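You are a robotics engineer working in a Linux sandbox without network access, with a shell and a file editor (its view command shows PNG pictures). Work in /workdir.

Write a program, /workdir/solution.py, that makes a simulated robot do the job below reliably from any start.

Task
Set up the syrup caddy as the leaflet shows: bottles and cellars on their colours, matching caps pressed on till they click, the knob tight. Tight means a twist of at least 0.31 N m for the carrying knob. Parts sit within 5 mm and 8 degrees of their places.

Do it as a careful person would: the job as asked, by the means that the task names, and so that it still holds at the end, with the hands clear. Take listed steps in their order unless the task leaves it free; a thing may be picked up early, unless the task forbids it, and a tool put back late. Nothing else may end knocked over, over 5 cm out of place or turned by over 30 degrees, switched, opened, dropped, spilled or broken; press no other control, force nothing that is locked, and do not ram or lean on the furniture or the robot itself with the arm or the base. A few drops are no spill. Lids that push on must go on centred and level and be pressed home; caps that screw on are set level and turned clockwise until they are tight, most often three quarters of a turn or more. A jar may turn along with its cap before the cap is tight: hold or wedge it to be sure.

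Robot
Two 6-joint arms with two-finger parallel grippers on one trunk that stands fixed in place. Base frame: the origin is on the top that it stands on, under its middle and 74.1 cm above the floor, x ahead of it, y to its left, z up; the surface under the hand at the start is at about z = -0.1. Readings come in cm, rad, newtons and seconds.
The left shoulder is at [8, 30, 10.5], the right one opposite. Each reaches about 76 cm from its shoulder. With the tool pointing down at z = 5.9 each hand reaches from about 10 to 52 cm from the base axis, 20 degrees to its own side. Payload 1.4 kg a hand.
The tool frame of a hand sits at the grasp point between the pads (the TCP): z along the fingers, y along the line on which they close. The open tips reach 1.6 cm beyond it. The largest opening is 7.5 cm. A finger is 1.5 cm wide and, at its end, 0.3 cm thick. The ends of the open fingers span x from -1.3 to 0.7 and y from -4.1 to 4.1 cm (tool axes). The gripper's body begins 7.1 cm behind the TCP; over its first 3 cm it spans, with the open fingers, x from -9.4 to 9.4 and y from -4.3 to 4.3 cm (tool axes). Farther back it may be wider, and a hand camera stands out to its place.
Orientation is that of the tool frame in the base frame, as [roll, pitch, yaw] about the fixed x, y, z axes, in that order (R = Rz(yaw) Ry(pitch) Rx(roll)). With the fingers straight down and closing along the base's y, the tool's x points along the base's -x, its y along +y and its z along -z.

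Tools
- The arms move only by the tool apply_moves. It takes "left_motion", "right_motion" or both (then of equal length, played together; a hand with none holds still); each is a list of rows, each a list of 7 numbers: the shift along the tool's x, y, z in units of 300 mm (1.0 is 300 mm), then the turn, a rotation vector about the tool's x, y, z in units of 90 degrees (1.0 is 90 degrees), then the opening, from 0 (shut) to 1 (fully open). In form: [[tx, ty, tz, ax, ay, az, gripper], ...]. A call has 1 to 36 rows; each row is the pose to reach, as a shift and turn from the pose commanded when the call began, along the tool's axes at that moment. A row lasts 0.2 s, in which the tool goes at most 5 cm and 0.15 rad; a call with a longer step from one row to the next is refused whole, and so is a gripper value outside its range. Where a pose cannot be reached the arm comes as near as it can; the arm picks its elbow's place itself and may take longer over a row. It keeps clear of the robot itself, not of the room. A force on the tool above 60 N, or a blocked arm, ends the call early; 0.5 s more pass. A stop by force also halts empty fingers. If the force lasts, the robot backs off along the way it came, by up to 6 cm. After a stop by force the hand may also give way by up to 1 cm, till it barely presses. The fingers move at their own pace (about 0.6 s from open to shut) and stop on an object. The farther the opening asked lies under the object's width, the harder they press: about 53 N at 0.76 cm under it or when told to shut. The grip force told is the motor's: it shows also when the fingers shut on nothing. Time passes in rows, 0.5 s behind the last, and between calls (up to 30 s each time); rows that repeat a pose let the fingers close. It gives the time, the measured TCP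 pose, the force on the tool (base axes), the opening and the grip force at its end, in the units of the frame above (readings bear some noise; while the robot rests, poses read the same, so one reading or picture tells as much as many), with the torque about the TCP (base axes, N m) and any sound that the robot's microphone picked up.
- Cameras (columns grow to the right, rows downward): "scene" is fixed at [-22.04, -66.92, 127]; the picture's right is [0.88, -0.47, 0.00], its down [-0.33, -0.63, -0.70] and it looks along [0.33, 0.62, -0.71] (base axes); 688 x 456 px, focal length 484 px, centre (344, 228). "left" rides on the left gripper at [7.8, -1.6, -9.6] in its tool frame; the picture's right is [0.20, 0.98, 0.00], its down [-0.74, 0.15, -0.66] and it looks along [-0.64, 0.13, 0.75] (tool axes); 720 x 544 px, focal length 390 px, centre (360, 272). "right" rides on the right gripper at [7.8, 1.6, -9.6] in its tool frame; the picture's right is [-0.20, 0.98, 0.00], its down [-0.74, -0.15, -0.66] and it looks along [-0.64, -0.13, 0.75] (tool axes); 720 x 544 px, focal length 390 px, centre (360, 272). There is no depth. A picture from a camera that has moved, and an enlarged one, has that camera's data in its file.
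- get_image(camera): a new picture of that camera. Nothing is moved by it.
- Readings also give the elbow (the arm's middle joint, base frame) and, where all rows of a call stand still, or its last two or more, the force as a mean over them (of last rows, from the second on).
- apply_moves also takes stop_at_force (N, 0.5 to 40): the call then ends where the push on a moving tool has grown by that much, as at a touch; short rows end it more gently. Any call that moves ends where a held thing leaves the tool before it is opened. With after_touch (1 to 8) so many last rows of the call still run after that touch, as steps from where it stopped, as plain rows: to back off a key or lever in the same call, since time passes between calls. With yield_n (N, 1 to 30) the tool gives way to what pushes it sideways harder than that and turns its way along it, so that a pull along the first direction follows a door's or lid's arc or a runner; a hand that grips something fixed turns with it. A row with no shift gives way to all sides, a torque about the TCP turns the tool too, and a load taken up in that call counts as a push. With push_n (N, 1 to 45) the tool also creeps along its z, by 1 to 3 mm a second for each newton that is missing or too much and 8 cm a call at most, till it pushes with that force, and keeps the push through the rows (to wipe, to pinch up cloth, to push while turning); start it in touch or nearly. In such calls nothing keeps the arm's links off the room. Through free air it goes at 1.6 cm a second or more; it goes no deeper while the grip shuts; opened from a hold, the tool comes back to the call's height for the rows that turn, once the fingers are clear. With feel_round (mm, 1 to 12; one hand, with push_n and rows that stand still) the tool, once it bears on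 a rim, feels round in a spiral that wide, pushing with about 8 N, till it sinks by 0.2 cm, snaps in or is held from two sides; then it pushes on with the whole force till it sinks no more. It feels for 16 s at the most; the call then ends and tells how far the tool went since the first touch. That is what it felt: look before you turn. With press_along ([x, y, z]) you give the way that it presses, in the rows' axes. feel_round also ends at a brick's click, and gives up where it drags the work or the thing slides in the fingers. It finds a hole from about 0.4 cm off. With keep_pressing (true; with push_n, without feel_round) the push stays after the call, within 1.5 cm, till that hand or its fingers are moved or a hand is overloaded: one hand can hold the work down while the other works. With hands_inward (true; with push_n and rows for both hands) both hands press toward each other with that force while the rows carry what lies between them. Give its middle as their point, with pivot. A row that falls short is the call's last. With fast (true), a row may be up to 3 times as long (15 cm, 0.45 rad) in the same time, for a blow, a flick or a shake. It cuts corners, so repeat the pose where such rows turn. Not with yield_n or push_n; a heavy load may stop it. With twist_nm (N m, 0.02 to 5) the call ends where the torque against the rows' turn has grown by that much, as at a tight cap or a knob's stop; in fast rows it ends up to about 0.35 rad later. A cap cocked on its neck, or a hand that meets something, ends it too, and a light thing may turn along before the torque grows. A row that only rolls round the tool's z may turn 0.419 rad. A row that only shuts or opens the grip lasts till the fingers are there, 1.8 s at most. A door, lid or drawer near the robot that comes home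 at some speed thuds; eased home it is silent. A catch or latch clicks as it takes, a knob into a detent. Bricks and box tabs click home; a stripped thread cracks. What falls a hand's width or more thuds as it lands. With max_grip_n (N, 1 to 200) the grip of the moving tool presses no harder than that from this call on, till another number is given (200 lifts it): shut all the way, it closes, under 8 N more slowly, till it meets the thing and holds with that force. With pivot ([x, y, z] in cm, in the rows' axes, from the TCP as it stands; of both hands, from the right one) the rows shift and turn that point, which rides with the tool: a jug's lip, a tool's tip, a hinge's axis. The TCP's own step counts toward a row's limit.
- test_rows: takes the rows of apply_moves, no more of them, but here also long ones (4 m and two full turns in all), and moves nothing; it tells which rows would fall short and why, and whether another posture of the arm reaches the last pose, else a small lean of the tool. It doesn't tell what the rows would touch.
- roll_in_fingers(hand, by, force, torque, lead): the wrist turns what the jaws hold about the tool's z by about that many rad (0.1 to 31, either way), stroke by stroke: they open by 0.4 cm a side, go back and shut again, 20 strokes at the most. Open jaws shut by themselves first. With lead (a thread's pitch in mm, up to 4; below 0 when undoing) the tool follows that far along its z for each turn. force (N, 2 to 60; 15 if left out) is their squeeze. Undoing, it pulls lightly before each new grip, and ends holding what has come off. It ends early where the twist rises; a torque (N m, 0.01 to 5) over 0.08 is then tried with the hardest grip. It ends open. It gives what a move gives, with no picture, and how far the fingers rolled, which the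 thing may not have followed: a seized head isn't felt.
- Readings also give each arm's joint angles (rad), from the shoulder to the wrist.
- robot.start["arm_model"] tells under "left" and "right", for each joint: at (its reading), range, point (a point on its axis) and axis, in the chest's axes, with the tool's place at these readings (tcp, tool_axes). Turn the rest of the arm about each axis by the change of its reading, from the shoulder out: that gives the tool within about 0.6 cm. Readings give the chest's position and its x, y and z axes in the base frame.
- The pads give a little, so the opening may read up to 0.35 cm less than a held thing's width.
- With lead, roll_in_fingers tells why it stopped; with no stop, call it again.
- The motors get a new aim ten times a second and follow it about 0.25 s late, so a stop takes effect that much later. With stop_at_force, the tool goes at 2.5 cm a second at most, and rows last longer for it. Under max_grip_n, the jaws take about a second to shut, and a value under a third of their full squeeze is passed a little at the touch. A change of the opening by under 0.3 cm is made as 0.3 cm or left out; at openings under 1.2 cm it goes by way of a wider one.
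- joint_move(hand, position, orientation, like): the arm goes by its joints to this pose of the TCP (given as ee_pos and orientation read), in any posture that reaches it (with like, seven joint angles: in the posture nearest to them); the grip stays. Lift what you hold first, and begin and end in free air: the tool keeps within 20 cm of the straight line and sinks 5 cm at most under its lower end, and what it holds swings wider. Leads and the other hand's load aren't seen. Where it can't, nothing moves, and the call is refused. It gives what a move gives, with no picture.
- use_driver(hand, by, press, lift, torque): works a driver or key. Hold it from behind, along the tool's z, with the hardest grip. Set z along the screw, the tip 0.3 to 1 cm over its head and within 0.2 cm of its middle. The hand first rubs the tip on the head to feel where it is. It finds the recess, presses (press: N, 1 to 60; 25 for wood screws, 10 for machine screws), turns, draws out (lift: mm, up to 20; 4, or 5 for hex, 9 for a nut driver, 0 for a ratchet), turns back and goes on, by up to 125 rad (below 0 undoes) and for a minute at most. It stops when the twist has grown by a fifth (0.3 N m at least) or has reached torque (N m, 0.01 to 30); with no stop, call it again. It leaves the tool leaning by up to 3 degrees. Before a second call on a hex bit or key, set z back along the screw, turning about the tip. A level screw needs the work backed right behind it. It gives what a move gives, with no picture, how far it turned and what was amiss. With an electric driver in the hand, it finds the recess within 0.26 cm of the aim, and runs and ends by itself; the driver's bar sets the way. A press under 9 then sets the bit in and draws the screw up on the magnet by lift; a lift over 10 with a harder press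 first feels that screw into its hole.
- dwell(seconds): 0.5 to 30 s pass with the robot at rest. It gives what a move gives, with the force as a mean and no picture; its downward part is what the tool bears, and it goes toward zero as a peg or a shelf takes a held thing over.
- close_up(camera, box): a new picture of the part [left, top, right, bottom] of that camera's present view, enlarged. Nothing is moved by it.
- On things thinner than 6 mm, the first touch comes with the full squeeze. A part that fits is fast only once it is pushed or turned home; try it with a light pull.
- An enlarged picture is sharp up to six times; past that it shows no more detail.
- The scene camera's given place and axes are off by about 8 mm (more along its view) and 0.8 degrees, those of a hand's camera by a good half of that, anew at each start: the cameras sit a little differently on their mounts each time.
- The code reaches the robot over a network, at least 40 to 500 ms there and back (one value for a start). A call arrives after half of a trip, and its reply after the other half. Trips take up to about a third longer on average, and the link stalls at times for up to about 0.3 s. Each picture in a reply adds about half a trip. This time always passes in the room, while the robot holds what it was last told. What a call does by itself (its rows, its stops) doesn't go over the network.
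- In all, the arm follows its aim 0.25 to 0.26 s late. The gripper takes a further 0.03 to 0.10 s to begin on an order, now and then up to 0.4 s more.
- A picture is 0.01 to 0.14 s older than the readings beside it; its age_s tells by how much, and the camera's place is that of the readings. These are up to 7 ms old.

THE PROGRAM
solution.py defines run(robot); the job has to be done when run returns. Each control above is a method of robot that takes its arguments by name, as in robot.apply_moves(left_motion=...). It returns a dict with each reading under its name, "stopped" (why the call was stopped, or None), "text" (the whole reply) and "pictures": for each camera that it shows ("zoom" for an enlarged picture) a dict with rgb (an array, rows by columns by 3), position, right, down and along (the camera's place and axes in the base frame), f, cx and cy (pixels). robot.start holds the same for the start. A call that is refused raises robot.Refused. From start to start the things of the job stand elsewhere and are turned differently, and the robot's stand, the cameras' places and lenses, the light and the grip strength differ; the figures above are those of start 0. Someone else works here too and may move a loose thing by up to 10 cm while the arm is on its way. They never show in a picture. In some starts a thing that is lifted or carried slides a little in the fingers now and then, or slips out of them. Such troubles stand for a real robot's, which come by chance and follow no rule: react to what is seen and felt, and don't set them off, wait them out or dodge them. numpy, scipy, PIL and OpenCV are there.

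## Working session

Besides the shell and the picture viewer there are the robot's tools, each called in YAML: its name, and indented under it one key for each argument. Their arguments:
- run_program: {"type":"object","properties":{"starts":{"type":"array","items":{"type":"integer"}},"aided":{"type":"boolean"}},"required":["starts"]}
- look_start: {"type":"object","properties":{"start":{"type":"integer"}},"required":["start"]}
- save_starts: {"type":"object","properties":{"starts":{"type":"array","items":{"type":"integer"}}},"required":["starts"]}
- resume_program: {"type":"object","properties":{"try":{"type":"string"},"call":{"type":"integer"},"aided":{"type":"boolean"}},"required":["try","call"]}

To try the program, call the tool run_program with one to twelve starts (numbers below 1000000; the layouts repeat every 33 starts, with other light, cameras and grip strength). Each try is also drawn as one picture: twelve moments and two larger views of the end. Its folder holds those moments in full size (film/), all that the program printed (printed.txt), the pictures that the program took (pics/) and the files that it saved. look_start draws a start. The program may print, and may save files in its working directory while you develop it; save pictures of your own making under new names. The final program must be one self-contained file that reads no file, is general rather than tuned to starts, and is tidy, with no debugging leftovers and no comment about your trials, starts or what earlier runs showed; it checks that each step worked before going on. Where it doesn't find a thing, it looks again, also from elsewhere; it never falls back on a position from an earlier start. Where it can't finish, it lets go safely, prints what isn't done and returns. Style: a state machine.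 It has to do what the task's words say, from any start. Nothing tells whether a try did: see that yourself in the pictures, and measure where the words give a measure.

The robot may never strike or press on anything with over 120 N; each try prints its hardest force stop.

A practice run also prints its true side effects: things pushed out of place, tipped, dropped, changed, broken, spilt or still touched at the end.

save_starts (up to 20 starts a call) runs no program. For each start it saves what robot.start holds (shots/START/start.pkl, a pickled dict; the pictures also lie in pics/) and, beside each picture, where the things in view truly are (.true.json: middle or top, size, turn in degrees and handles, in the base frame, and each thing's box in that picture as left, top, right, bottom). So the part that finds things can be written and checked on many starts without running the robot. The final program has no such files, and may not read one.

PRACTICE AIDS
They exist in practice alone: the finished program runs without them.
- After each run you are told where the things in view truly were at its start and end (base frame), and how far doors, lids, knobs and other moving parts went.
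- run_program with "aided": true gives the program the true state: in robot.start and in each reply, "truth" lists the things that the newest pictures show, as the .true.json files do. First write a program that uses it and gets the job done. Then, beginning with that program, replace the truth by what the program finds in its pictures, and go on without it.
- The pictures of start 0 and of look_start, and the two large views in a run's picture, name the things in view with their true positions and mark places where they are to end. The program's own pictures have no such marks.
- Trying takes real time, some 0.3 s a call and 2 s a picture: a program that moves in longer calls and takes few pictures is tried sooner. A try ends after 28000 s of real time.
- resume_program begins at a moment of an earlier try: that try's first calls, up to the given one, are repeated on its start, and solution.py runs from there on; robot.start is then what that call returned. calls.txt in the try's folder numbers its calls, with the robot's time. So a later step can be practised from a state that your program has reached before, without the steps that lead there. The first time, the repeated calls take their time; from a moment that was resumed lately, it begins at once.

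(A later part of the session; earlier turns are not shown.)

```bash
cp -r /workdir/dev /tmp/dev_backup_10; cd /workdir/dev; cat p0_geom.py p1_shapes.py
```

```text
import collections
import functools
import itertools

import cv2
import numpy as np
from scipy import ndimage
from scipy.spatial import ConvexHull
from scipy.spatial.transform import Rotation

# Lengths are in cm, angles in rad; poses are 4 x 4 matrices.
DEG = np.pi / 180
UP = np.array([0.0, 0.0, 1.0])
HANDS = ("left", "right")
JOINT_LEVERS = np.array([35, 35, 35, 25, 25, 25])    # about how far the hand goes per rad of each joint


# ---------------------------------------------------------------- geometry

def unit(v):
    v = np.asarray(v, float)
    return v / np.maximum(np.linalg.norm(v, axis=-1, keepdims=True), 1e-12)


def wrap(angle, period=2 * np.pi):
    return (angle + period / 2) % period - period / 2


def shift(x=0.0, y=0.0, z=0.0):
    """A pure translation; the arguments may be arrays."""
    xyz = np.stack(np.broadcast_arrays(x, y, z), -1)
    T = np.broadcast_to(np.eye(4), xyz.shape[:-1] + (4, 4)).copy()
    T[..., :3, 3] = xyz
    return T


def turn(axis, angle):
    """A pure rotation about the x (0), y (1) or z (2) axis; the angle may be an array."""
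    c, s = np.cos(angle), np.sin(angle)
    T = np.broadcast_to(np.eye(4), np.shape(c) + (4, 4)).copy()
    i, j = (axis + 1) % 3, (axis + 2) % 3
    T[..., i, i], T[..., j, j], T[..., i, j], T[..., j, i] = c, c, -s, s
    return T


def from_vector(v):
    """The poses with translation v[:3] and rotation vector v[3:]."""
    v = np.array(v, float)
    T = shift(v[..., 0], v[..., 1], v[..., 2])
    T[..., :3, :3] = Rotation.from_rotvec(v[..., 3:6]).as_matrix()
    return T


def to_vector(T):
    return np.concatenate([T[..., :3, 3], Rotation.from_matrix(T[..., :3, :3]).as_rotvec()], -1)


def small_vector(T):
    """A quicker to_vector for poses that turn only a little."""
    return np.concatenate([T[..., :3, 3], (T[..., (2, 0, 1), (1, 2, 0)] - T[..., (1, 2, 0), (2, 0, 1)]) / 2], -1)


def inverse(T):
    out = np.array(T)
    out[..., :3, :3] = np.swapaxes(T[..., :3, :3], -1, -2)
    out[..., :3, 3] = -np.einsum("...ij,...j->...i", out[..., :3, :3], T[..., :3, 3])
    return out


def apply(T, points):
    points = np.asarray(points, float)
    if points.ndim == 1:
        return T[..., :3, :3] @ points + T[..., :3, 3]
    return points @ np.swapaxes(T[..., :3, :3], -1, -2) + T[..., None, :3, 3]


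def adjoint(T):
    """Carries a small motion (shift, turn) from the frame T into its parent frame."""
    (x, y, z), out = T[:3, 3], np.zeros((6, 6))
    out[:3, :3] = out[3:, 3:] = T[:3, :3]
    out[:3, 3:] = np.array([[0, -z, y], [z, 0, -x], [-y, x, 0]]) @ T[:3, :3]
    return out


def spread(shifts, turns_in_degrees):
    """The covariance of a pose that is uncertain by so much along and about its axes."""
    return np.diag(np.r_[np.broadcast_to(shifts, 3), np.broadcast_to(turns_in_degrees, 3) * DEG] ** 2)


def level_spread(T, shifts, turns_in_degrees):
    """The same for a pose that is uncertain by so much along and about the table's axes."""
    carry = adjoint(inverse(T) @ shift(*T[:3, 3]))
    return carry @ spread(shifts, turns_in_degrees) @ carry.T


def lean_of(T):
    return np.arccos(np.clip(T[2, 2], -1, 1))


def yaw_of(T):
    return np.arctan2(T[1, 0], T[0, 0])


def upright(T, z):
    """The pose stood upright at this height."""
    return shift(T[0, 3], T[1, 3], z) @ turn(2, yaw_of(T))


def from_stretch(points, a, b):
    """The distances of points from the stretch between a and b."""
    along = np.subtract(b, a)
    share = np.clip(((points - a) * along).sum(-1) / np.maximum((along * along).sum(-1), 1e-9), 0, 1)
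    return np.linalg.norm(points - a - share[..., None] * along, axis=-1)


def hand_turn(yaw, tilt):
    """Fingers down, swung forward by tilt towards the heading yaw; they close level."""
    return turn(2, yaw) @ turn(1, np.pi - np.asarray(tilt))


def read_pose(reply, hand):
    T = shift(*reply[hand + "_ee_pos"])
    T[:3, :3] = Rotation.from_euler("xyz", reply[hand + "_orientation"]).as_matrix()
    return T


# -------------------------------------------------------------- kinematics

def joint_distance(a, b):
    return np.linalg.norm((a - b) * JOINT_LEVERS, axis=-1)


class Chain:
    """One arm: base yaw, shoulder, elbow, wrist pitch, wrist yaw and roll."""

    def __init__(self, start, hand):
        model = start["arm_model"][hand]
        at, point = np.array(model["at"]), np.array(model["point"]) + start["chest position"]
        axes = np.array(model["tool_axes"])
        tcp = np.array(model["tcp"]) + start["chest position"]
        self.foot = np.r_[point[0, :2], 0.0]
        self.shoulder = np.array([np.linalg.norm(point[1, :2] - point[0, :2]), 0.0, point[1, 2]])
        self.upper = np.linalg.norm(point[3] - point[1])
        self.fore = np.linalg.norm(point[4] - point[3])
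        self.bend = np.arccos(unit(point[3] - point[1]) @ unit(point[4] - point[3])) - at[3]
        self.wrist = (point[5] - point[4]) @ axes[2]
        self.tool = np.array([(tcp - point[6]) @ axes[0], 0.0, (tcp - point[5]) @ axes[2]])
        span = np.array(model["range"])
        self.high = np.array([2.4, span[1, 1], span[3, 1], span[4, 1], np.ptp(span[5]) / 2, span[6, 1]])
        self.low = np.array([-2.4, span[1, 0], 0.2 - self.bend, span[4, 0], -self.high[4], span[6, 0]])

    def frames(self, q):
        """The frames at the shoulder, elbow, wrist pitch, wrist centre and tool."""
        q = np.moveaxis(np.asarray(q, float), -1, 0)
        shoulder = shift(*self.foot) @ turn(2, q[0]) @ shift(*self.shoulder) @ turn(1, q[1])
        elbow = shoulder @ shift(z=self.upper) @ turn(1, q[2] + self.bend)
        pitch = elbow @ shift(z=self.fore) @ turn(1, q[3] - self.bend)
        centre = pitch @ shift(z=self.wrist) @ turn(0, q[4])
        return shoulder, elbow, pitch, centre, centre @ turn(2, q[5]) @ shift(*self.tool)

    def forward(self, q):
        return self.frames(q)[-1]

    def solve(self, T):
        """The joints for tool poses; out of reach gives an elbow angle below its limit."""
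        centre = apply(T, -self.tool) - self.foot
        yaw = np.arctan2(centre[..., 1], centre[..., 0])
        R = (turn(2, -yaw) @ T)[..., :3, :3]
        pitch = np.arctan2(R[..., 0, 2], R[..., 2, 2]) % (2 * np.pi)
        side = -np.arcsin(np.clip(R[..., 1, 2], -1, 1))
        roll = np.arctan2(R[..., 1, 0], R[..., 1, 1])
        x = np.hypot(centre[..., 0], centre[..., 1]) - self.shoulder[0] - self.wrist * np.sin(pitch)
        z = centre[..., 2] - self.shoulder[2] - self.wrist * np.cos(pitch)
        cosine = (x * x + z * z - self.upper ** 2 - self.fore ** 2) / (2 * self.upper * self.fore)
        fold = np.arccos(np.clip(cosine, -1, 1))
        lift = np.arctan2(x, z) - np.arctan2(self.fore * np.sin(fold), self.upper + self.fore * np.cos(fold))
        elbow = fold - self.bend - np.maximum(cosine - 1, 0)
        return np.stack([yaw, lift, elbow, pitch - lift - fold + self.bend, side, roll], -1)

    def within(self, q, margin):
        return np.clip(q, self.low + margin, self.high - margin)

    def room(self, q):
        """How far the joints are from their nearest limit."""
        return np.minimum(q - self.low, self.high - q).min(-1)
from p0_geom import *  # DEV


# ------------------------------------------------------------------ shapes

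# How the colour changes across an edge, from outside a painted face to inside it.
TINT = {None: (0, 0, 0), "red": (0.9, -0.7, -0.3), "green": (-1.0, 0.8, 0.2), "blue": (-0.7, -0.3, 1.0),
        "yellow": (0.55, 0.45, -1.0), "black": (-0.58, -0.58, -0.58), "white": (0.58, 0.58, 0.58)}
# Hue, its tolerance and the least saturation of the paints.
PAINT = {"red": (358, 17, 0.4), "yellow": (48, 13, 0.5), "green": (143, 35, 0.22), "blue": (222, 20, 0.3)}

# The caddy's frame is at the foot of its post, on top of its base; its slot lies towards +y.
BASE_HEIGHT = 1.2
POST_TOP, POST_SHOULDER = 13.3, 11.8
SLOT_Y, SLOT_TOP = 7.7, 1.35
SPOTS = {"green": (6.0, 3.1), "blue": (-6.0, 3.1), "red": (6.0, -3.1), "yellow": (-6.0, -3.1),
         "black": (0.0, 4.0), "white": (0.0, -4.0)}
SHORT_SPACER, LONG_SPACER, PLATE_HUB, PLATE_THICKNESS, BOTTLE_HEIGHT = 2.6, 6.1, 3.2, 0.4, 9.6
KNOB_SEAT, CAP_SEAT = SHORT_SPACER + PLATE_HUB + LONG_SPACER, 8.4
THREAD_PITCH, TIGHT = 0.125, 0.31    # cm per turn of the knob; N m
WORD_GAPS = [(x, 0.2, z + up) for x, z in ((0.4, 3.75), (1.62, 2.1)) for up in (-0.25, -0.1, 0.1, 0.25)]   # on the sign
TRAY_FLOOR, TRAY_RIBS, TRAY_RIMS = 0.4, 1.3, (1.1, 1.6)


def circle(n):
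    angle = (np.arange(n) + 0.5) * 2 * np.pi / n
    return np.stack([np.cos(angle), np.sin(angle), np.zeros(n)], 1)


class Solid:
    """A convex body; round holes along z let the sight through."""

    def __init__(self, corners, holes=()):
        self.corners, self.holes = np.array(corners, float), holes
        self.hull = ConvexHull(self.corners)
        self.planes = np.unique(self.hull.equations.round(4), axis=0)

    @classmethod
    def box(cls, xs, ys, zs, holes=()):
        return cls(list(itertools.product(xs, ys, zs)), holes)

    @classmethod
    def lathe(cls, *profile):
        return cls(np.vstack([circle(12) * r * 1.02 + UP * z for r, z in profile]))

    def distance(self, points):
        return (self.planes[:, :3] @ points.reshape(-1, 3).T + self.planes[:, 3:]).max(0).reshape(points.shape[:-1])

    def hides(self, eye, points, grow):
        """Whether the body, grown by so much, lies between the eye and each point."""
        start = points @ self.planes[:, :3].T + self.planes[:, 3] - grow
        rate = (eye - points) @ self.planes[:, :3].T
        cross = -start / np.where(np.abs(rate) < 1e-9, 1e-9, rate)
        enter = np.where(rate < -1e-9, cross, 0.0).max(1)
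        leave = np.where(rate >= -1e-9, cross, 1.0).min(1)
        hidden = enter < leave
        for x, y, radius in self.holes:
            ends = [points + t[:, None] * (eye - points) for t in (enter, np.maximum(enter, leave))]
            hidden &= np.maximum(*[np.hypot(p[:, 0] - x, p[:, 1] - y) for p in ends]) > radius - grow
        return hidden

    def skin(self, spacing):
        """The corners, and points about so far apart over the surface."""
        points = []
        for a, b, c in self.corners[self.hull.simplices]:
            n = int(2 * max(np.linalg.norm(side) for side in (b - a, c - a, c - b)) / spacing) + 1
            points += [a + (b - a) * i / n + (c - a) * j / n for i in range(n + 1) for j in range(n + 1 - i)]
        points = np.array(points)
        cells = np.round(points / spacing)
        order = np.argsort(np.linalg.norm(points / spacing - cells, axis=1))
        return np.vstack([self.corners, points[order][np.unique(cells[order], axis=0, return_index=True)[1]]])


class Shape:
    """What a thing looks like (its edges and painted faces) and the room it takes."""

    def __init__(self, *solids, symmetry=0.0, crisp=1.0, leans=(90,)):
        self.solids = solids
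        self.symmetry = symmetry    # the turn after which it looks the same again; 0 if it is round
        self.crisp = crisp          # the share of its edges that shows at best
        self.leans = leans          # by how many degrees it leans when it has toppled
        self.corners = np.vstack([solid.corners for solid in solids])
        self.low, self.high = self.corners.min(0), self.corners.max(0)
        self.middle = (self.low + self.high) / 2
        self.reach = np.linalg.norm(self.corners - self.middle, axis=1).max()
        self.edges, self.flanks, self.faces, self.clues = [], [], np.zeros((0, 9)), []

    def add_edge(self, points, along, outward, tint, facing):
        """An edge; facing 1 or -1 keeps only its near or its far part."""
        size = np.ones((len(points), 1))
        self.edges.append(np.hstack([points, along * size, outward * size, TINT[tint] * size, facing * size]))
        return self

    def ring(self, r, z, tint=None, at=(0, 0), outward=(1, 0), facing=0, n=36, clue=False):
        radial = circle(n)
        if clue:
            self.clue(None, r, z, at)
        return self.add_edge(np.r_[at, z] + r * radial, np.cross(UP, radial),
                             outward[0] * radial + outward[1] * UP, tint, facing)

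    def line(self, a, b, outward, tint=None, facing=0, n=8):
        steps, along = (np.arange(n)[:, None] + 1.0) / (n + 1), np.subtract(b, a)
        return self.add_edge(a + steps * along, unit(along), unit(outward), tint, facing)

    def frame(self, half_x, half_y, z, tint=None, y=0.0, n=(8, 8)):
        for s in (-1, 1):
            self.line((-half_x, y + s * half_y, z), (half_x, y + s * half_y, z), (0, s, 0), tint, n=n[0])
            self.line((s * half_x, y - half_y, z), (s * half_x, y + half_y, z), (s, 0, 0), tint, n=n[1])
        return self

    def flank(self, r0, z0, r1, z1, tint=None, n=6):
        """The two outlines of a cone or cylinder."""
        steps = (np.arange(n) + 0.5) / n
        self.flanks.append((r0 + steps * (r1 - r0), z0 + steps * (z1 - z0), (r1 - r0) / (z1 - z0), tint))
        return self

    def add_face(self, points, normals, paint, glare=0.2):
        """Points of a painted face; glare may take this share of its saturation."""
        (hue, tolerance, least), size = PAINT[paint], np.ones((len(points), 1))
        looks = (hue, tolerance + 4, least * (1 - glare))
        self.faces = np.vstack([self.faces, np.hstack([points, normals * size, looks * size])])
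        return self

    def face(self, paint, r, z, side=False):
        return self.add_face(r * circle(16) + z * UP, circle(16) if side else UP, paint)

    def clue(self, paint, r, z, at=(0, 0)):
        """What to search the table for: a level ring or, with a paint, the near side of a band."""
        self.clues.append(((paint, r, z), np.r_[at, 0.0]))
        return self

    def outline(self, eye):
        """Points on the edges as seen from the eye, with their direction, outward normal and tint."""
        rows = np.vstack(self.edges)
        level = np.cross(rows[:, 3:6], UP)
        level *= np.where((level * rows[:, 6:9]).sum(1) < -1e-6, -1, 1)[:, None]
        rows = [rows[rows[:, 12] * ((eye - rows[:, :3]) * level).sum(1) >= 0, :12]]
        away, bearing = np.hypot(eye[0], eye[1]), np.arctan2(eye[1], eye[0])
        for r, z, slope, tint in self.flanks:
            cosine = (r[0] + slope * (eye[2] - z[0])) / max(away, 1e-6)
            for side in (-1, 1) if abs(cosine) < 0.9 else ():
                radial = turn(2, bearing + side * np.arccos(cosine))[:3, 0]
                rest = np.r_[unit(slope * radial + UP), unit(radial - slope * UP), TINT[tint]]
                rows.append(np.hstack([np.outer(r, radial) + np.outer(z, UP), np.tile(rest, (len(r), 1))]))
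        return np.vstack(rows)

    def hides(self, eye, points, grow):
        rays, to_middle = unit(points - eye), self.middle - eye
        close = to_middle @ to_middle - (rays @ to_middle) ** 2 < (self.reach + 0.5) ** 2
        hidden = np.zeros(len(points), bool)
        if close.any():
            hidden[close] = np.any([solid.hides(eye, points[close], grow) for solid in self.solids], 0)
        return hidden

    def distance(self, points):
        return np.min([solid.distance(points) for solid in self.solids], 0)

    @functools.lru_cache(maxsize=None)
    def skin(self, spacing):
        points = np.vstack([solid.skin(spacing) for solid in self.solids])
        return points[self.distance(points) > -0.05]


def carried(pose, rows, directions):
    """Rows that begin with a point and so many directions, in the pose's parent frame."""
    turned = [rows[:, 3 * k:3 * k + 3] @ pose[:3, :3].T for k in range(1, directions + 1)]
    return np.hstack([apply(pose, rows[:, :3]), *turned, rows[:, 3 * directions + 3:]])


class Group(Shape):
    """Several shapes that move as one; the members are (shape, pose in the group) pairs."""

    def __init__(self, members):
        super().__init__(Solid(np.vstack([apply(pose, shape.corners) for shape, pose in members])),
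                         symmetry=2 * np.pi, crisp=0.8)
        self.members = members
        self.faces = np.vstack([carried(pose, shape.faces, 1) for shape, pose in members])
        self.clues = [((paint, r, round(z + pose[2, 3], 1)), apply(pose, at))
                      for shape, pose in members for (paint, r, z), at in shape.clues]

    def outline(self, eye):
        parts = [carried(pose, shape.outline(apply(inverse(pose), eye)), 2) for shape, pose in self.members]
        rows, own = np.vstack(parts), np.repeat(np.eye(len(parts), dtype=bool), [len(part) for part in parts], 1)
        return rows[~(self.shades(eye, rows[:, :3], 0.12) & ~own).any(0)]

    def shades(self, eye, points, grow):
        """Whether each member hides each point."""
        return np.array([shape.hides(apply(inverse(pose), eye), apply(inverse(pose), points), grow)
                         for shape, pose in self.members])

    def hides(self, eye, points, grow):
        return self.shades(eye, points, grow).any(0)


def caddy_shape():
    shape = Shape(Solid.box((-9.5, 9.5), (-6.7, 6.7), (-BASE_HEIGHT, 0)),
                  Solid.box((-0.6, 0.6), (-0.6, 0.6), (0, POST_SHOULDER)),
                  Solid.lathe((0.39, POST_SHOULDER), (0.39, POST_TOP)),
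                  Solid.box((-3.4, 3.4), (SLOT_Y - 0.54, SLOT_Y + 0.54), (-BASE_HEIGHT, SLOT_TOP)),
                  symmetry=2 * np.pi)
    for colour, at in SPOTS.items():
        shape.ring(2.183 if colour in PAINT else 1.44, 0, colour, at, n=40 if colour in PAINT else 24)
        if colour in PAINT:
            shape.add_face(np.r_[at, 0] + 1.5 * circle(16), UP, colour, glare=0.5).clue(colour, 0, 0, at)
    for x, y in itertools.product((-0.58, 0.58), repeat=2):
        shape.line((x, y, 5), (x, y, POST_SHOULDER), (x, y, 0), n=6)
    shape.frame(3.12, 0.28, SLOT_TOP, "black", SLOT_Y, (16, 4)).frame(3.39, 0.535, SLOT_TOP, None, SLOT_Y, (16, 5))
    return shape.flank(0.38, POST_SHOULDER + 0.1, 0.38, POST_TOP - 0.2, n=3)


def spacer_shape(height):
    shape = Shape(Solid.lathe((1.29, 0), (1.29, height - 0.05)))
    shape.ring(1.265, height, "white", clue=True).ring(0.91, height - 0.09, "black", clue=True)
    return shape.flank(1.3, 0.1, 1.3, height - 0.1, n=int(2 * height) + 1).ring(1.3, 0.03, facing=1)


def plate_shape():
    holes = [(*at, 2.43 if colour in PAINT else 1.63) for colour, at in SPOTS.items()]
    shape = Shape(Solid.box((-9.2, 9.2), (-6.3, 6.3), (0, PLATE_THICKNESS), holes),
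                  Solid.lathe((1.3, PLATE_THICKNESS), (1.3, PLATE_HUB)), symmetry=np.pi, leans=())
    for x, y, r in holes:
        shape.ring(r, PLATE_THICKNESS, at=(x, y), n=32 if r > 2 else 24, clue=True)
    shape.frame(9.2, 6.3, PLATE_THICKNESS, n=(20, 14))
    return shape.frame(0.62, 0.62, PLATE_HUB, "black", n=(4, 4)).ring(1.3, PLATE_HUB, n=16)


def cellar_shape():
    shape = Shape(Solid.lathe((1.5, 0), (1.5, 5.55)), Solid.lathe((1.35, 5.55), (1.35, 6.76), (0.8, 7.37)), crisp=0.8)
    shape.ring(0.8, 7.37, n=24, clue=True).ring(1.35, 6.76, clue=True).ring(1.35, 5.55, facing=1)
    shape.ring(1.5, 5.55, clue=True).flank(1.35, 5.6, 1.35, 6.7, n=3)
    return shape.flank(1.5, 0.2, 1.5, 5.4, n=12).ring(1.5, 0.03, facing=1, n=24)


def knob_shape():
    shape = Shape(Solid.lathe((1.3, 0), (1.3, 1.87)), Solid.lathe((1.8, 1.87), (1.8, 3.38), (1.3, 3.88)),
                  leans=(90, 180))
    shape.ring(1.3, 3.88, clue=True).ring(1.8, 3.38, facing=1).ring(1.8, 3.38, "red", facing=-1, clue=True)
    shape.ring(1.8, 1.87, facing=1).ring(1.3, 0, "red").ring(0.42, 0, "black").add_face(0.9 * circle(16), -UP, "red")
    shape.flank(1.8, 1.87, 1.8, 3.38, "red").flank(1.3, 0, 1.3, 1.8, "red").flank(1.8, 3.38, 1.3, 3.88, "red", n=2)
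    return shape.face("red", 1.57, 3.66).face("red", 1.85, 2.6, side=True).clue("red", 0, 3.0)


def bottle_shape(colour):
    shape = Shape(Solid.lathe((2.3, 0), (2.3, 6.8), (1.45, 8.1)), Solid.lathe((1.45, 8.1), (1.45, 9.55)), crisp=0.9)
    shape.ring(2.34, 6.61, colour, outward=(0.01, 1), facing=1, n=56)
    shape.ring(2.34, 3.5, colour, outward=(0.01, -1), facing=1, n=56).flank(2.34, 3.5, 2.34, 6.6, colour, n=4)
    shape.ring(1.455, 9.57, clue=True, n=24).ring(1.15, 9.57, n=16).flank(1.455, 8.2, 1.455, 9.3, n=3)
    for z in (3.85, 6.25):
        shape.face(colour, 2.36, z, side=True).clue(colour, 2.34, z)
    return shape


def cap_shape(colour):
    shape = Shape(Solid.lathe((1.9, 0), (1.9, 1.56), (0.57, 1.96)), Solid.lathe((0.57, 1.96), (0.3, 3.28)),
                  leans=(90, 133))
    shape.ring(1.9, 1.56, facing=1, n=48).ring(1.9, 1.56, colour, facing=-1, n=48, clue=True)
    shape.ring(1.9, 0, colour, n=48).ring(0.3, 3.28, n=12).ring(1.53, 0, "black").add_face(1.7 * circle(16), -UP, colour)
    shape.flank(1.925, 0.1, 1.925, 1.5, colour, n=4).flank(0.57, 1.96, 0.3, 3.28, n=4)
    return shape.face(colour, 1.4, 1.75).face(colour, 1.96, 0.8, side=True).clue(colour, 0, 1.3)


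def sign_shape():
    shape = Shape(Solid.box((-3, 3), (-0.2, 0.2), (0, 7.5)), symmetry=np.pi)
    for s in (-1, 1):
        y = 0.2 * s
        shape.line((-3, y, 7.5), (3, y, 7.5), (0, s, 0), "white", n=14)
        shape.line((2.98 * s, -0.2, 7.5), (2.98 * s, 0.2, 7.5), (s, 0, 0), n=3)
        shape.line((2.98 * s, -0.2, 0), (2.98 * s, 0.2, 0), (s, 0, 0), facing=1, n=3)
        shape.line((-3, y, 6.5), (3, y, 6.5), (0, 0.01 * s, 1), "white", facing=1, n=14)
        for x in (-2.98, 2.98):
            shape.line((x, y, 1.2), (x, y, 6.4), (x, 0, 0), n=11)
        shape.add_face(np.linspace((-2.5, 1.1 * y, 7), (2.5, 1.1 * y, 7), 8), (0, s, 0), "red")
    for x in np.linspace(-2.6, 2.6, 7):
        shape.clue("white", 0.01, 7.5, (x, 0))
    return shape


# A finger's sections in the tool frame: z, its front and back along x, and its thickness.
FINGER = ((1.6, 0.5, -0.75, 0.27), (-1.35, 0.72, -3.2, 0.75), (-4.2, 0.85, -6.2, 2.1), (-5.2, 0.9, -9.5, 2.6),
          (-7.0, 0.95, -9.5, 2.6))
FULL_OPENING = 7.5
PAD = np.array([-0.25, 0.0, 0.8])   # the point between the pads where things are held


@functools.lru_cache(maxsize=None)
def hand_shape(opening):
    """The gripper's body and its fingers."""
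    solids = [Solid.box((-9.4, 0.6), (-4.3, 4.3), (-8.9, -6.4)), Solid.box((-9.2, -7.0), (-1.4, 1.4), (-10.7, -8.9))]
    for side, sections in itertools.product((-1, 1), zip(FINGER, FINGER[1:])):
        solids.append(Solid([(x, side * (opening / 2 + y), z) for z, front, back, thick in sections
                             for x in (front, back) for y in (0, thick)]))
    return Shape(*solids)
```

```bash
cd /workdir/dev; cat p2_vision.py p3_calib.py p5_arm.py
```

```text
from p1_shapes import *  # DEV


# ------------------------------------------------------------------ vision

def camera_pose(picture):
    T = shift(*picture["position"])
    u, _, vt = np.linalg.svd(np.array([picture[axis] for axis in ("right", "down", "along")]).T)
    T[:3, :3] = u @ vt
    return T


class Fit:
    """A shape's pose in a camera's frame, and how well the picture bears it out."""

    def __init__(self, pose, seen=0, quality=0.0, rows=None, paint=()):
        self.pose, self.seen, self.quality = pose, seen, quality
        self.rows = rows    # its evidence: six weighted equations for a small change of the pose
        self.paint = paint  # whether each point of its painted faces that shows has the right colour


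class View:
    """A picture, and the fitting of shapes to its edges. Poses here are in the camera's frame."""

    def __init__(self, picture):
        self.rgb = picture["rgb"]
        self.f, self.centre = picture["f"], np.array([picture["cx"], picture["cy"]]) - 0.5
        self.size = np.array(self.rgb.shape[1::-1])

    @functools.lru_cache(maxsize=18)
    def layer(self, blur):
        return cv2.GaussianBlur(self.rgb.astype(np.float32), (0, 0), blur)

    def project(self, points):
        return points[..., :2] / np.maximum(points[..., 2:], 0.1) * self.f + self.centre

    def free(self, blocker):
        """A mask of the picture that is 1 where the blocker does not hide the view."""
        u, v = np.meshgrid(*[np.arange(3.5, size, 8) for size in self.size])
        rays = np.c_[(np.c_[u.ravel(), v.ravel()] - self.centre) / self.f, np.ones(u.size)]
        mask = self.visible(40 * rays, [blocker]).reshape(u.shape).astype(np.float32)
        return cv2.resize(cv2.erode(mask, np.ones((3, 3))), tuple(self.size))

    def inside(self, uv, border=3):
        return ((uv > border) & (uv < self.size - 1 - border)).all(-1)

    def sample(self, uv, blur=0.8):
        flat = uv.reshape(-1, uv.shape[-2], 2).astype(np.float32)
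        colours = cv2.remap(self.layer(blur), flat, None, cv2.INTER_LINEAR, borderMode=cv2.BORDER_REPLICATE)
        return colours.reshape(uv.shape[:-1] + (3,))

    def visible(self, points, blockers, own=None):
        """Which of these points show; own is the (shape, pose) that they lie on."""
        clear = self.inside(self.project(points)) & (points[:, 2] > 2)
        for shape, pose, grow in list(blockers) + ([(*own, -0.06)] if own else []):
            if clear.any():
                local = inverse(pose)
                clear[clear] = ~shape.hides(local[:3, 3], apply(local, points[clear]), grow)
        return clear

    def outline(self, shape, pose, blockers):
        rows = shape.outline(inverse(pose)[:3, 3])
        return rows[self.visible(apply(pose, rows[:, :3]), blockers, (shape, pose))]

    def trace(self, rows, pose):
        """The edge points in the picture, with their directions along and across."""
        uv = self.project(apply(pose, rows[:, :3]))
        along = unit(self.project(apply(pose, rows[:, :3] + 0.01 * rows[:, 3:6])) - uv)
        across = along[..., ::-1] * (-1, 1)
        outward = self.project(apply(pose, rows[:, :3] + 0.01 * rows[:, 6:9])) - uv
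        return uv, along, across * np.where((across * outward).sum(-1) < 0, -1, 1)[..., None]

    @staticmethod
    def contrast(inner, outer, tint):
        step = inner - outer
        return np.where(tint.any(-1), (step * tint).sum(-1), np.sqrt((step * step).sum(-1)))

    def search(self, shape, pose, blockers, offsets, step):
        """The poses among pose @ offsets (about step cm apart) whose edges agree best with the picture."""
        rows = self.outline(shape, pose, blockers)
        if len(rows) < 8:
            return [pose]
        rows = rows[np.linspace(0, len(rows) - 1, min(len(rows), 90)).astype(int)]
        pixels = step * self.f / np.linalg.norm(apply(pose, shape.middle))
        blur = 0.8 * 2 ** int(np.clip(np.round(np.log2(pixels / 2.0)), 0, 3))
        poses = pose @ offsets
        _, along, across = self.trace(rows, pose)
        uv = self.project(apply(poses, rows[:, :3]))
        inner, outer, ahead, behind = (self.sample(uv + d * blur, blur) for d in (-across, across, along, -along))
        normal, tangent = self.contrast(inner, outer, rows[:, 9:]), np.linalg.norm(ahead - behind, axis=-1)
        floor = 2.0 + 0.03 * (inner + outer).sum(-1) / 3
        score = (np.maximum(normal - 0.7 * tangent, 0) / (np.abs(normal) + floor) * self.inside(uv)).mean(1)
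        best = []
        for _ in range(3):
            k = score.argmax()
            best.append(poses[k])
            score[np.abs(uv - uv[k]).max((1, 2)) < 2.2 * pixels] = -1
        return best

    def find_edges(self, rows, pose, reach):
        """The strongest edge within reach pixels of each point."""
        uv, along, across = self.trace(rows, pose)
        steps = np.arange(-reach - 1, reach + 1.1, 0.5)
        line = uv[:, None] + steps[:, None] * across[:, None]
        before, middle, after = (self.sample(line + k * along[:, None]) for k in (-1.2, 0, 1.2))
        colour = (before + middle + after) / 3
        strength = self.contrast(colour[:, :-2], colour[:, 2:], rows[:, None, 9:])
        steps = steps[1:-1]
        peak = (strength[:, 1:-1] >= strength[:, :-2]) & (strength[:, 1:-1] >= strength[:, 2:])
        k = (np.sqrt(np.maximum(strength[:, 1:-1], 0)) * peak * np.exp(-0.5 * (steps[1:-1] / reach) ** 2)).argmax(1) + 1
        i = np.arange(len(k))
        a, b, c = strength[i, k - 1], strength[i, k], strength[i, k + 1]
        offset = steps[k] + 0.5 * np.clip(0.5 * (a - c) / np.minimum(a - 2 * b + c, -1e-6), -1, 1)
        sideways = np.linalg.norm(after[i, k + 1] - before[i, k + 1], axis=1) / 2.4
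        clean = peak[i, k - 1] & (b > 2.5 + 0.02 * colour[i, k + 1].mean(1)) & (b > 1.7 * sideways)
        return uv + offset[:, None] * across, across, clean

    def fit(self, shape, pose, blockers, covariance, expected=None, reach=4.0):
        """Refine a pose on the edges; the covariance tells how far it may lie from the expected one."""
        expected = pose if expected is None else expected
        scale = self.f / np.linalg.norm(apply(pose, shape.middle))
        noise = 0.45 + 0.008 * scale
        prior = np.zeros((7, 7))
        prior[:6, :6], prior[6, 6] = np.linalg.inv(covariance), (0.5 * noise) ** -2
        swell = 0.0
        for stage, window in enumerate((reach * noise * 1.6, 4.0 * noise, 3.0 * noise)):
            if stage < 2:
                rows = self.outline(shape, pose, blockers)
            if len(rows) < 8:
                return Fit(pose)
            edge, across, clean = self.find_edges(rows, pose, window)
            for _ in range(3):
                points = apply(pose, rows[:, :3])
                miss = ((self.project(points) - edge) * across).sum(1) + swell
                pull = np.c_[across, -(across * points[:, :2]).sum(1) / points[:, 2]] * self.f / points[:, 2:]
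                pull = pull @ pose[:3, :3]
                slope = np.c_[pull, np.cross(rows[:, :3], pull), np.ones(len(rows))]
                weight = clean / (1 + (miss / (0.25 * window)) ** 2) / noise ** 2
                state = np.r_[to_vector(inverse(expected) @ pose), swell]
                change = -np.linalg.solve(slope.T @ (weight[:, None] * slope) + prior,
                                          slope.T @ (weight * miss) + prior @ state)
                pose, swell = pose @ from_vector(change[:6]), swell + change[6]
        miss += slope @ change
        matched = clean & (np.abs(miss) < 1.3 * noise)
        system = np.c_[slope[:, 6], slope[:, :6], miss] * np.sqrt(weight)[:, None]
        system = np.vstack([system, np.r_[1, np.zeros(6), swell] * np.sqrt(prior[6, 6])])
        paint = self.painted(shape, pose, blockers)
        quality = matched.mean() / shape.crisp * (min(1.0, 2 * paint.mean()) if len(paint) >= 5 else 1.0)
        return Fit(pose, len(rows), quality, np.linalg.qr(system, mode="r")[1:7, 1:], paint)

    def locate(self, shape, pose, blockers, covariance, offsets, step):
        """Search round a pose, then refine the best candidates."""
        fits = [self.fit(shape, start, blockers, covariance, pose)
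                for start in self.search(shape, pose, blockers, offsets, step)]
        most = max(fit.seen for fit in fits)
        return max(fits, key=lambda fit: fit.quality * min(1.0, fit.seen / (0.8 * most + 1)))

    def painted(self, shape, pose, blockers):
        rows = shape.faces[(unit(inverse(pose)[:3, 3] - shape.faces[:, :3]) * shape.faces[:, 3:6]).sum(1) > 0.33]
        rows = rows[self.visible(apply(pose, rows[:, :3]), blockers, (shape, pose))]
        if not len(rows):
            return np.zeros(0, bool)
        return has_paint(self.sample(self.project(apply(pose, rows[:, :3]))[None]), *rows[:, 6:].T)[0]


def has_paint(rgb, middle, tolerance, least):
    hue, saturation, value = np.moveaxis(cv2.cvtColor(rgb / 255, cv2.COLOR_RGB2HSV), -1, 0)
    return (np.abs(wrap(hue - middle, 360)) < tolerance) & (saturation > least) & (value > 0.1)


def grid(step, x=0.0, y=0.0, z=0.0, pitch=0.0, yaw=0.0, lever=5.0, about=(0, 0, 0)):
    """Pose offsets up to these bounds, about step cm apart for points at the lever's distance."""
    axes = [np.arange(-np.floor(bound / size + 0.5), np.floor(bound / size + 0.5) + 1) * size
            for bound, size in zip((x, y, z, 0, pitch, yaw), [step] * 3 + [step / lever] * 3)]
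    offsets = from_vector(np.stack(np.meshgrid(*axes), -1).reshape(-1, 6))
    return shift(*about) @ offsets @ inverse(shift(*about))
from p2_vision import *  # DEV


# ------------------------------------------------------------- calibration

class ArmModel:
    """Where an arm's tool and camera truly are for given motor readings; z = 0 is the table top."""

    # Joint offsets, camera mount, stand, sag per N m and play: what to expect, and how surely.
    USUAL = np.r_[np.zeros(14), 0.6, np.r_[0, -0.8, 0, 0.05, 0.11, 0.22, 1.1, -0.08, 0, 0, 0, -0.04, -0.03] * DEG]
    DOUBT = np.r_[np.r_[0.5, 0.5, 0.8, 3.0, 1.5, 3.0] * DEG, [0.6] * 3, [0.45 * DEG] * 3,
                  0.15, 0.15, 0.6, [0.45 * DEG] * 3, np.r_[0.03, 0.05, 0.12, 0.35, [0.03] * 6] * DEG]

    def __init__(self, start, hand):
        self.chain = Chain(start, hand)
        self.mount = inverse(read_pose(start, hand)) @ camera_pose(start["pictures"][hand])
        self.home = self.chain.solve(read_pose(start, hand))
        self.errors = self.USUAL.copy()

    def load(self, q):
        """The torques (N m) that the arm's own weight puts on its joints."""
        frames = self.chain.frames(q)
        at = [frame[..., :3, 3] for frame in frames]
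        centres = [(at[k] + at[k + 1]) / 2 for k in range(3)] + [at[3], apply(frames[4], (-3.6, 0, -9))]
        torque = np.zeros(np.shape(q))
        for k, axis in enumerate((1, 1, 1, 0)):
            for mass, centre in zip((1.5, 1.0, 0.47, 0.4, 0.6)[k:], centres[k:]):
                torque[..., k + 1] += (np.cross(centre - at[k], -0.0981 * mass * UP) * frames[k][..., :3, axis]).sum(-1)
        return torque

    def bend(self, q, lag, errors):
        """How far the joints truly are from their readings."""
        sag = np.zeros(errors.shape[:-1] + (6,))
        sag[..., 1:5] = errors[..., 18:22]
        return errors[..., :6] + sag * self.load(q) + errors[..., 22:28] * np.tanh(lag / 0.002)

    def base(self, errors):
        """Carries the bent arm's frames into the table's; the tool's place reads about true where it starts."""
        read, bent = (self.chain.forward(self.home + off)[..., :3, 3] for off in (0, self.bend(self.home, 0.0, errors)))
        return shift(*read) @ from_vector(errors[..., 12:18]) @ shift(*-bent.T)

    def frames(self, q, lag=0.0):
        base = self.base(self.errors)
        return [base @ frame for frame in self.chain.frames(q + self.bend(q, lag, self.errors))]

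    def tool(self, q, lag=0.0):
        return self.frames(q, lag)[-1]

    def eye(self):
        """The camera in the tool frame."""
        return self.mount @ from_vector(self.errors[6:12])

    def joints_for(self, T):
        """The readings at which the tool is truly at T."""
        true = self.chain.solve(inverse(self.base(self.errors)) @ T)
        return true - self.bend(true - self.errors[:6], 0.0, self.errors)

    def room(self, q):
        """How far both the readings and the true joints are from their limits."""
        true = self.chain.solve(shift(z=-self.errors[14]) @ self.tool(q))
        return np.minimum(self.chain.room(q), self.chain.room(true))

    def cameras(self, q, lag):
        """The camera's poses at these readings, and how they move with each of the errors."""
        errors = self.errors + np.vstack([np.zeros(28), 1e-5 * np.eye(28)])
        q, lag = q[:, None], lag[:, None]
        poses = (self.base(errors) @ self.chain.forward(q + self.bend(q, lag, errors))
                 @ self.mount @ from_vector(errors[:, 6:12]))
        return poses[:, 0], small_vector(inverse(poses[:, :1]) @ poses[:, 1:]).swapaxes(1, 2) / 1e-5


class Landmark:
    """The place of a thing for as long as it rests."""

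    def __init__(self, pose, covariance):
        self.pose, self.expected, self.covariance = pose, pose, covariance


class Shot:
    """A hand camera's picture, with the arm's readings and the landmarks found in it."""

    def __init__(self, picture, model, aim, opening):
        self.view, self.model, self.opening = View(picture), model, round(opening, 1)
        self.q = model.chain.solve(camera_pose(picture) @ inverse(model.mount))
        self.lag = aim - self.q
        self.sightings = {}
        self.slip = np.eye(4)   # how the camera stood off the calibration in this one picture

    def camera(self):
        return self.model.tool(self.q, self.lag) @ self.model.eye()

    def own_hand(self):
        return hand_shape(self.opening), inverse(self.model.eye()), 0.2

    def correction(self):
        """Takes true poses near this view to those that the calibration will report there."""
        return self.camera() @ inverse(self.camera() @ self.slip)


class Calibration:
    """Adjusts both arms' errors and the landmarks to all that the hand cameras have seen."""

    VIEW_NOISE = spread(0.04, 0.08)
    SHAPE_NOISE = spread(0.015, 0.1)

    def __init__(self, start):
        self.models = {hand: ArmModel(start, hand) for hand in HANDS}
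        self.shots = []
        self.adjust(robust=False)

    def soften(self, fit):
        """A fit's evidence, less the part that flaws of the shape could account for."""
        slope = fit.rows[:, :6]
        return np.linalg.solve(np.linalg.cholesky(np.eye(6) + slope @ self.SHAPE_NOISE @ slope.T), fit.rows)

    def add(self, shot, fits):
        """fits maps landmarks to their fits in the shot."""
        if fits and not shot.sightings:
            self.shots.append(shot)
        shot.sightings.update({mark: [inverse(fit.pose), self.soften(fit), 1.0] for mark, fit in fits.items()})
        for k in range(3 if fits else 0):
            self.adjust(robust=k > 1)

    def doubt(self, shot, mark):
        """The covariance of a landmark's pose as this shot should show it."""
        cameras, motions = shot.model.cameras(shot.q[None], shot.lag[None])
        by_camera = -adjoint(inverse(mark.pose) @ cameras[0])
        slope = np.zeros((6, len(self.covariance)))
        slope[:, self.columns[shot.model]] = by_camera @ motions[0]
        rest = by_camera @ self.VIEW_NOISE @ by_camera.T
        if mark in self.columns:
            slope[:, self.columns[mark]] = np.eye(6)
        else:
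            rest = rest + mark.covariance
        return slope @ self.covariance @ slope.T + rest

    def surprise(self, fit, pose, covariance):
        """How unlikely (chi squared) a fit is for a thing that was expected at the pose."""
        rows = self.soften(fit)
        off = rows[:, :6] @ to_vector(inverse(fit.pose) @ pose) + rows[:, 6]
        return off @ np.linalg.solve(np.eye(6) + rows[:, :6] @ covariance @ rows[:, :6].T, off)

    def adjust(self, robust):
        marks = list(dict.fromkeys(mark for shot in self.shots for mark in shot.sightings))
        self.columns = {model: np.arange(28) + 28 * k for k, model in enumerate(self.models.values())}
        self.columns.update({mark: np.arange(6) + 56 + 6 * k for k, mark in enumerate(marks)})
        size = 56 + 6 * len(marks)
        normal, gradient, slips = np.zeros((size, size)), np.zeros(size), []
        for mark in marks:
            cols, sureness = self.columns[mark], np.linalg.inv(mark.covariance)
            normal[np.ix_(cols, cols)] = sureness
            gradient[cols] = sureness @ to_vector(inverse(mark.expected) @ mark.pose)
        for model in self.models.values():
            own, shots = self.columns[model], [shot for shot in self.shots if shot.model is model]
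            normal[own, own] = model.DOUBT ** -2
            gradient[own] = (model.errors - model.USUAL) / model.DOUBT ** 2
            if not shots:
                continue
            cameras, motions = model.cameras(np.array([s.q for s in shots]), np.array([s.lag for s in shots]))
            for shot, camera, motion in zip(shots, cameras, motions):
                by_camera, by_marks, miss = self.linearise(camera, shot.sightings, robust)
                system = np.c_[by_camera @ motion, by_marks, miss]
                weighted = np.linalg.solve(np.eye(len(miss)) + by_camera @ self.VIEW_NOISE @ by_camera.T, system)
                cols = np.concatenate([own] + [self.columns[mark] for mark in shot.sightings])
                normal[np.ix_(cols, cols)] += system[:, :-1].T @ weighted[:, :-1]
                gradient[cols] += system[:, :-1].T @ weighted[:, -1]
                slips.append((shot, cols, -self.VIEW_NOISE @ by_camera.T @ weighted))
        self.covariance = np.linalg.inv(normal)
        change = -self.covariance @ gradient
        for model in self.models.values():
            model.errors = model.errors + change[self.columns[model]]
        for mark in marks:
            mark.pose = mark.pose @ from_vector(change[self.columns[mark]])
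        for shot, cols, slip in slips:
            shot.slip = from_vector(slip @ np.r_[change[cols], 1])

    def linearise(self, camera, sightings, robust):
        count = 6 * len(sightings)
        by_camera, by_marks, miss = np.zeros((count, 6)), np.zeros((count, count)), np.zeros(count)
        unturn = inverse(camera)
        for k, (mark, sighting) in enumerate(sightings.items()):
            unfit, rows, _ = sighting
            pose = unturn @ mark.pose
            off = rows[:, :6] @ small_vector(unfit @ pose) + rows[:, 6]
            slope = -rows[:, :6] @ adjoint(inverse(pose))
            if robust:
                misfit = off @ np.linalg.solve(np.eye(6) + slope @ self.VIEW_NOISE @ slope.T, off)
                sighting[2] = (1 + misfit / 15) ** -0.5
            part = slice(6 * k, 6 * k + 6)
            by_camera[part], by_marks[part, part], miss[part] = (sighting[2] * x for x in (slope, rows[:, :6], off))
        return by_camera, by_marks, miss
from p4_scene import *  # DEV


# ---------------------------------------------------------------- the arms

class Trouble(Exception):
    """A step did not work; the job looks at the table again and goes on from what it finds."""


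class Moved(Trouble):
    """Something is no longer where it was seen."""


class Arm:
    """Moves one arm by its joint angles, and knows what it holds."""

    ROW_UNITS = np.r_[[30.0] * 3, [np.pi / 2] * 3]
    STIFFNESS = np.array([80.0, 80.0, 80.0, 10.0, 10.0, 10.0])  # N m per rad
    FREE_LAG = 0.055                                            # in free air no joint trails its aim by more
    MOST_LAG = 0.37                                             # a joint that trails its aim by more is blocked
    SIDESTEP = np.array([0.6, 0, 0, 0, 0.8, 0.8]) * DEG         # takes up the friction of the level joints

    def __init__(self, robot, hand, model):
        self.robot, self.hand, self.model, self.chain = robot, hand, model, model.chain
        self.reply = robot.start
        self.aim, self.astray = self.joints(), True     # the joint angles commanded; whether they are only a guess
        self.opening = FULL_OPENING
        self.load, self.load_pose = None, None          # the thing in the fingers, and its pose in the tool frame
        self.news = ""                                  # all that the robot has told since the last part was taken

    def joints(self):
        return self.chain.solve(read_pose(self.reply, self.hand))

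    def lag(self):
        return self.aim - self.joints()

    def tool(self):
        return self.model.tool(self.joints(), self.lag())

    def width(self):
        return self.reply[self.hand + "_gripper_width"]

    def force(self): return np.array(self.reply[self.hand + "_force"])  # DEV
    def twist(self):
        """The torque (N m) with which a clockwise turn about the vertical is resisted."""
        return self.reply[self.hand + "_ft_torque"][2]

    def clicked(self):
        return "snap" in self.news or "click" in self.news

    def dropped(self):
        return "left the tool" in self.news

    def shoot(self):
        picture = self.robot.get_image(camera=self.hand)["pictures"][self.hand]
        keep(self, picture)  # DEV
        return Shot(picture, self.model, self.aim, self.width())

    def play(self, path, **options):
        """Command these joint angles, a row each; gives the reason if the robot ended the motion early."""
        path = self.chain.within(path, 0.003)
        while len(path):
            moves = to_vector(inverse(self.chain.forward(self.aim)) @ self.chain.forward(path[:36]))
            count = np.argmax(np.r_[np.linalg.norm(moves[:, 3:], axis=1) > 2.7, True])
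            rows = np.c_[moves[:count] / self.ROW_UNITS, np.full(count, self.opening / FULL_OPENING)]
            self.reply = self.robot.apply_moves(**{self.hand + "_motion": rows.tolist()}, **options)
            heard(self)  # DEV
            self.news += self.reply["text"]
            if self.reply["stopped"] or "out of reach" in self.reply["text"]:
                self.aim, self.astray = self.joints(), True
                return self.reply["stopped"] or "the %s arm fell short" % self.hand
            self.aim, path = path[count - 1], path[count:]
        return None

    def rows(self, nodes, pace):
        """Rows from the present aim through the nodes, at most pace cm a row, easing in and out."""
        nodes = np.vstack([self.aim, nodes])
        at = np.linspace(0, len(nodes) - 1, 8 * len(nodes) - 7)
        dense = np.array([np.interp(at, np.arange(len(nodes)), joint) for joint in nodes.T]).T
        poses = self.chain.forward(dense)
        moves = to_vector(inverse(poses[:-1]) @ poses[1:])
        length = np.maximum(np.linalg.norm(moves[:, :3], axis=1), 30 * np.linalg.norm(moves[:, 3:], axis=1)) + 1e-6
        gone = np.cumsum(length) - length / 2
        pace = np.minimum(np.repeat(np.broadcast_to(pace, len(nodes) - 1), 8), 4.0)
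        rows = np.r_[0, np.cumsum(length / np.minimum(pace, np.sqrt(0.1 + 2 * np.minimum(gone, length.sum() - gone))))]
        ticks = np.linspace(0, rows[-1], int(rows[-1]) + 2)[1:]
        return np.array([np.interp(ticks, rows, joint) for joint in dense.T]).T

    def move(self, nodes, pace):
        stop = self.play(self.rows(nodes, pace))
        if stop:
            raise Trouble(stop)

    def line(self, T, start, end):
        """The joint angles along a vertical line, from so far above T to so far above it."""
        return self.model.joints_for(shift(z=np.linspace(start, end, int(abs(end - start)) + 2)) @ T)

    def pressing(self, path, force):
        """The aims at which the soft joints follow the path while the pads press down with this force.

        Near the arm's foot they press a little outwards too, which keeps the aim clear of it."""
        nudged = np.asarray(path)[:, None] + np.vstack([np.zeros(6), 1e-4 * np.eye(6)])
        x, y, z = np.moveaxis(apply(self.chain.forward(nudged), PAD) - self.chain.foot, -1, 0)
        metres = (np.hypot(x, y) * np.interp(np.hypot(x, y)[:, :1], (11, 19), (0.2, 0)) - z) / 100
        return path + force * (metres[:, 1:] - metres[:, :1]) / 1e-4 / self.STIFFNESS

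    def restate_aim(self):
        """After a stop the robot's aim is not known exactly: give it anew, in free air."""
        q = self.chain.within(self.joints(), 0.03)
        T = self.chain.forward(q)
        self.reply = self.robot.joint_move(hand=self.hand, position=T[:3, 3].tolist(),
                                           orientation=Rotation.from_matrix(T[:3, :3]).as_euler("xyz").tolist(),
                                           like=self.reply[self.hand + "_joint angles"])
        heard(self)  # DEV
        self.aim, self.astray = q, False

    def miss(self, T, point):
        return apply(self.tool(), point) - apply(T, point)

    def settle(self, T, point, tolerance, tries=5):
        """Come down to T, always the same way, till the point on the tool is where it should be on the level."""
        path, lag = self.line(T, 0.7, 0), np.zeros(6)
        for k in range(tries):
            miss = self.miss(T, point)
            trace("   settle", miss, self.lag() / DEG)  # DEV
            if np.hypot(*miss[:2]) < tolerance and abs(miss[2]) < 0.2:
                break
            if k and np.linalg.norm(miss) > 1.2:
                raise Trouble("something is in the %s hand's way" % self.hand)
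            lag += (np.clip(self.lag(), -0.1, 0.1) - lag) / max(k, 1)
            self.move(np.vstack([path[0] + self.SIDESTEP, path[-1]]) + lag, (0.7, 0.3))

    def open(self, opening):
        self.opening, self.load = min(opening, FULL_OPENING), None
        if self.play([self.aim]):
            self.restate_aim()

    def grip(self, width, force):
        self.opening = max(width - 1.0, 0.0)
        self.play([self.aim] * 3, max_grip_n=force)
```

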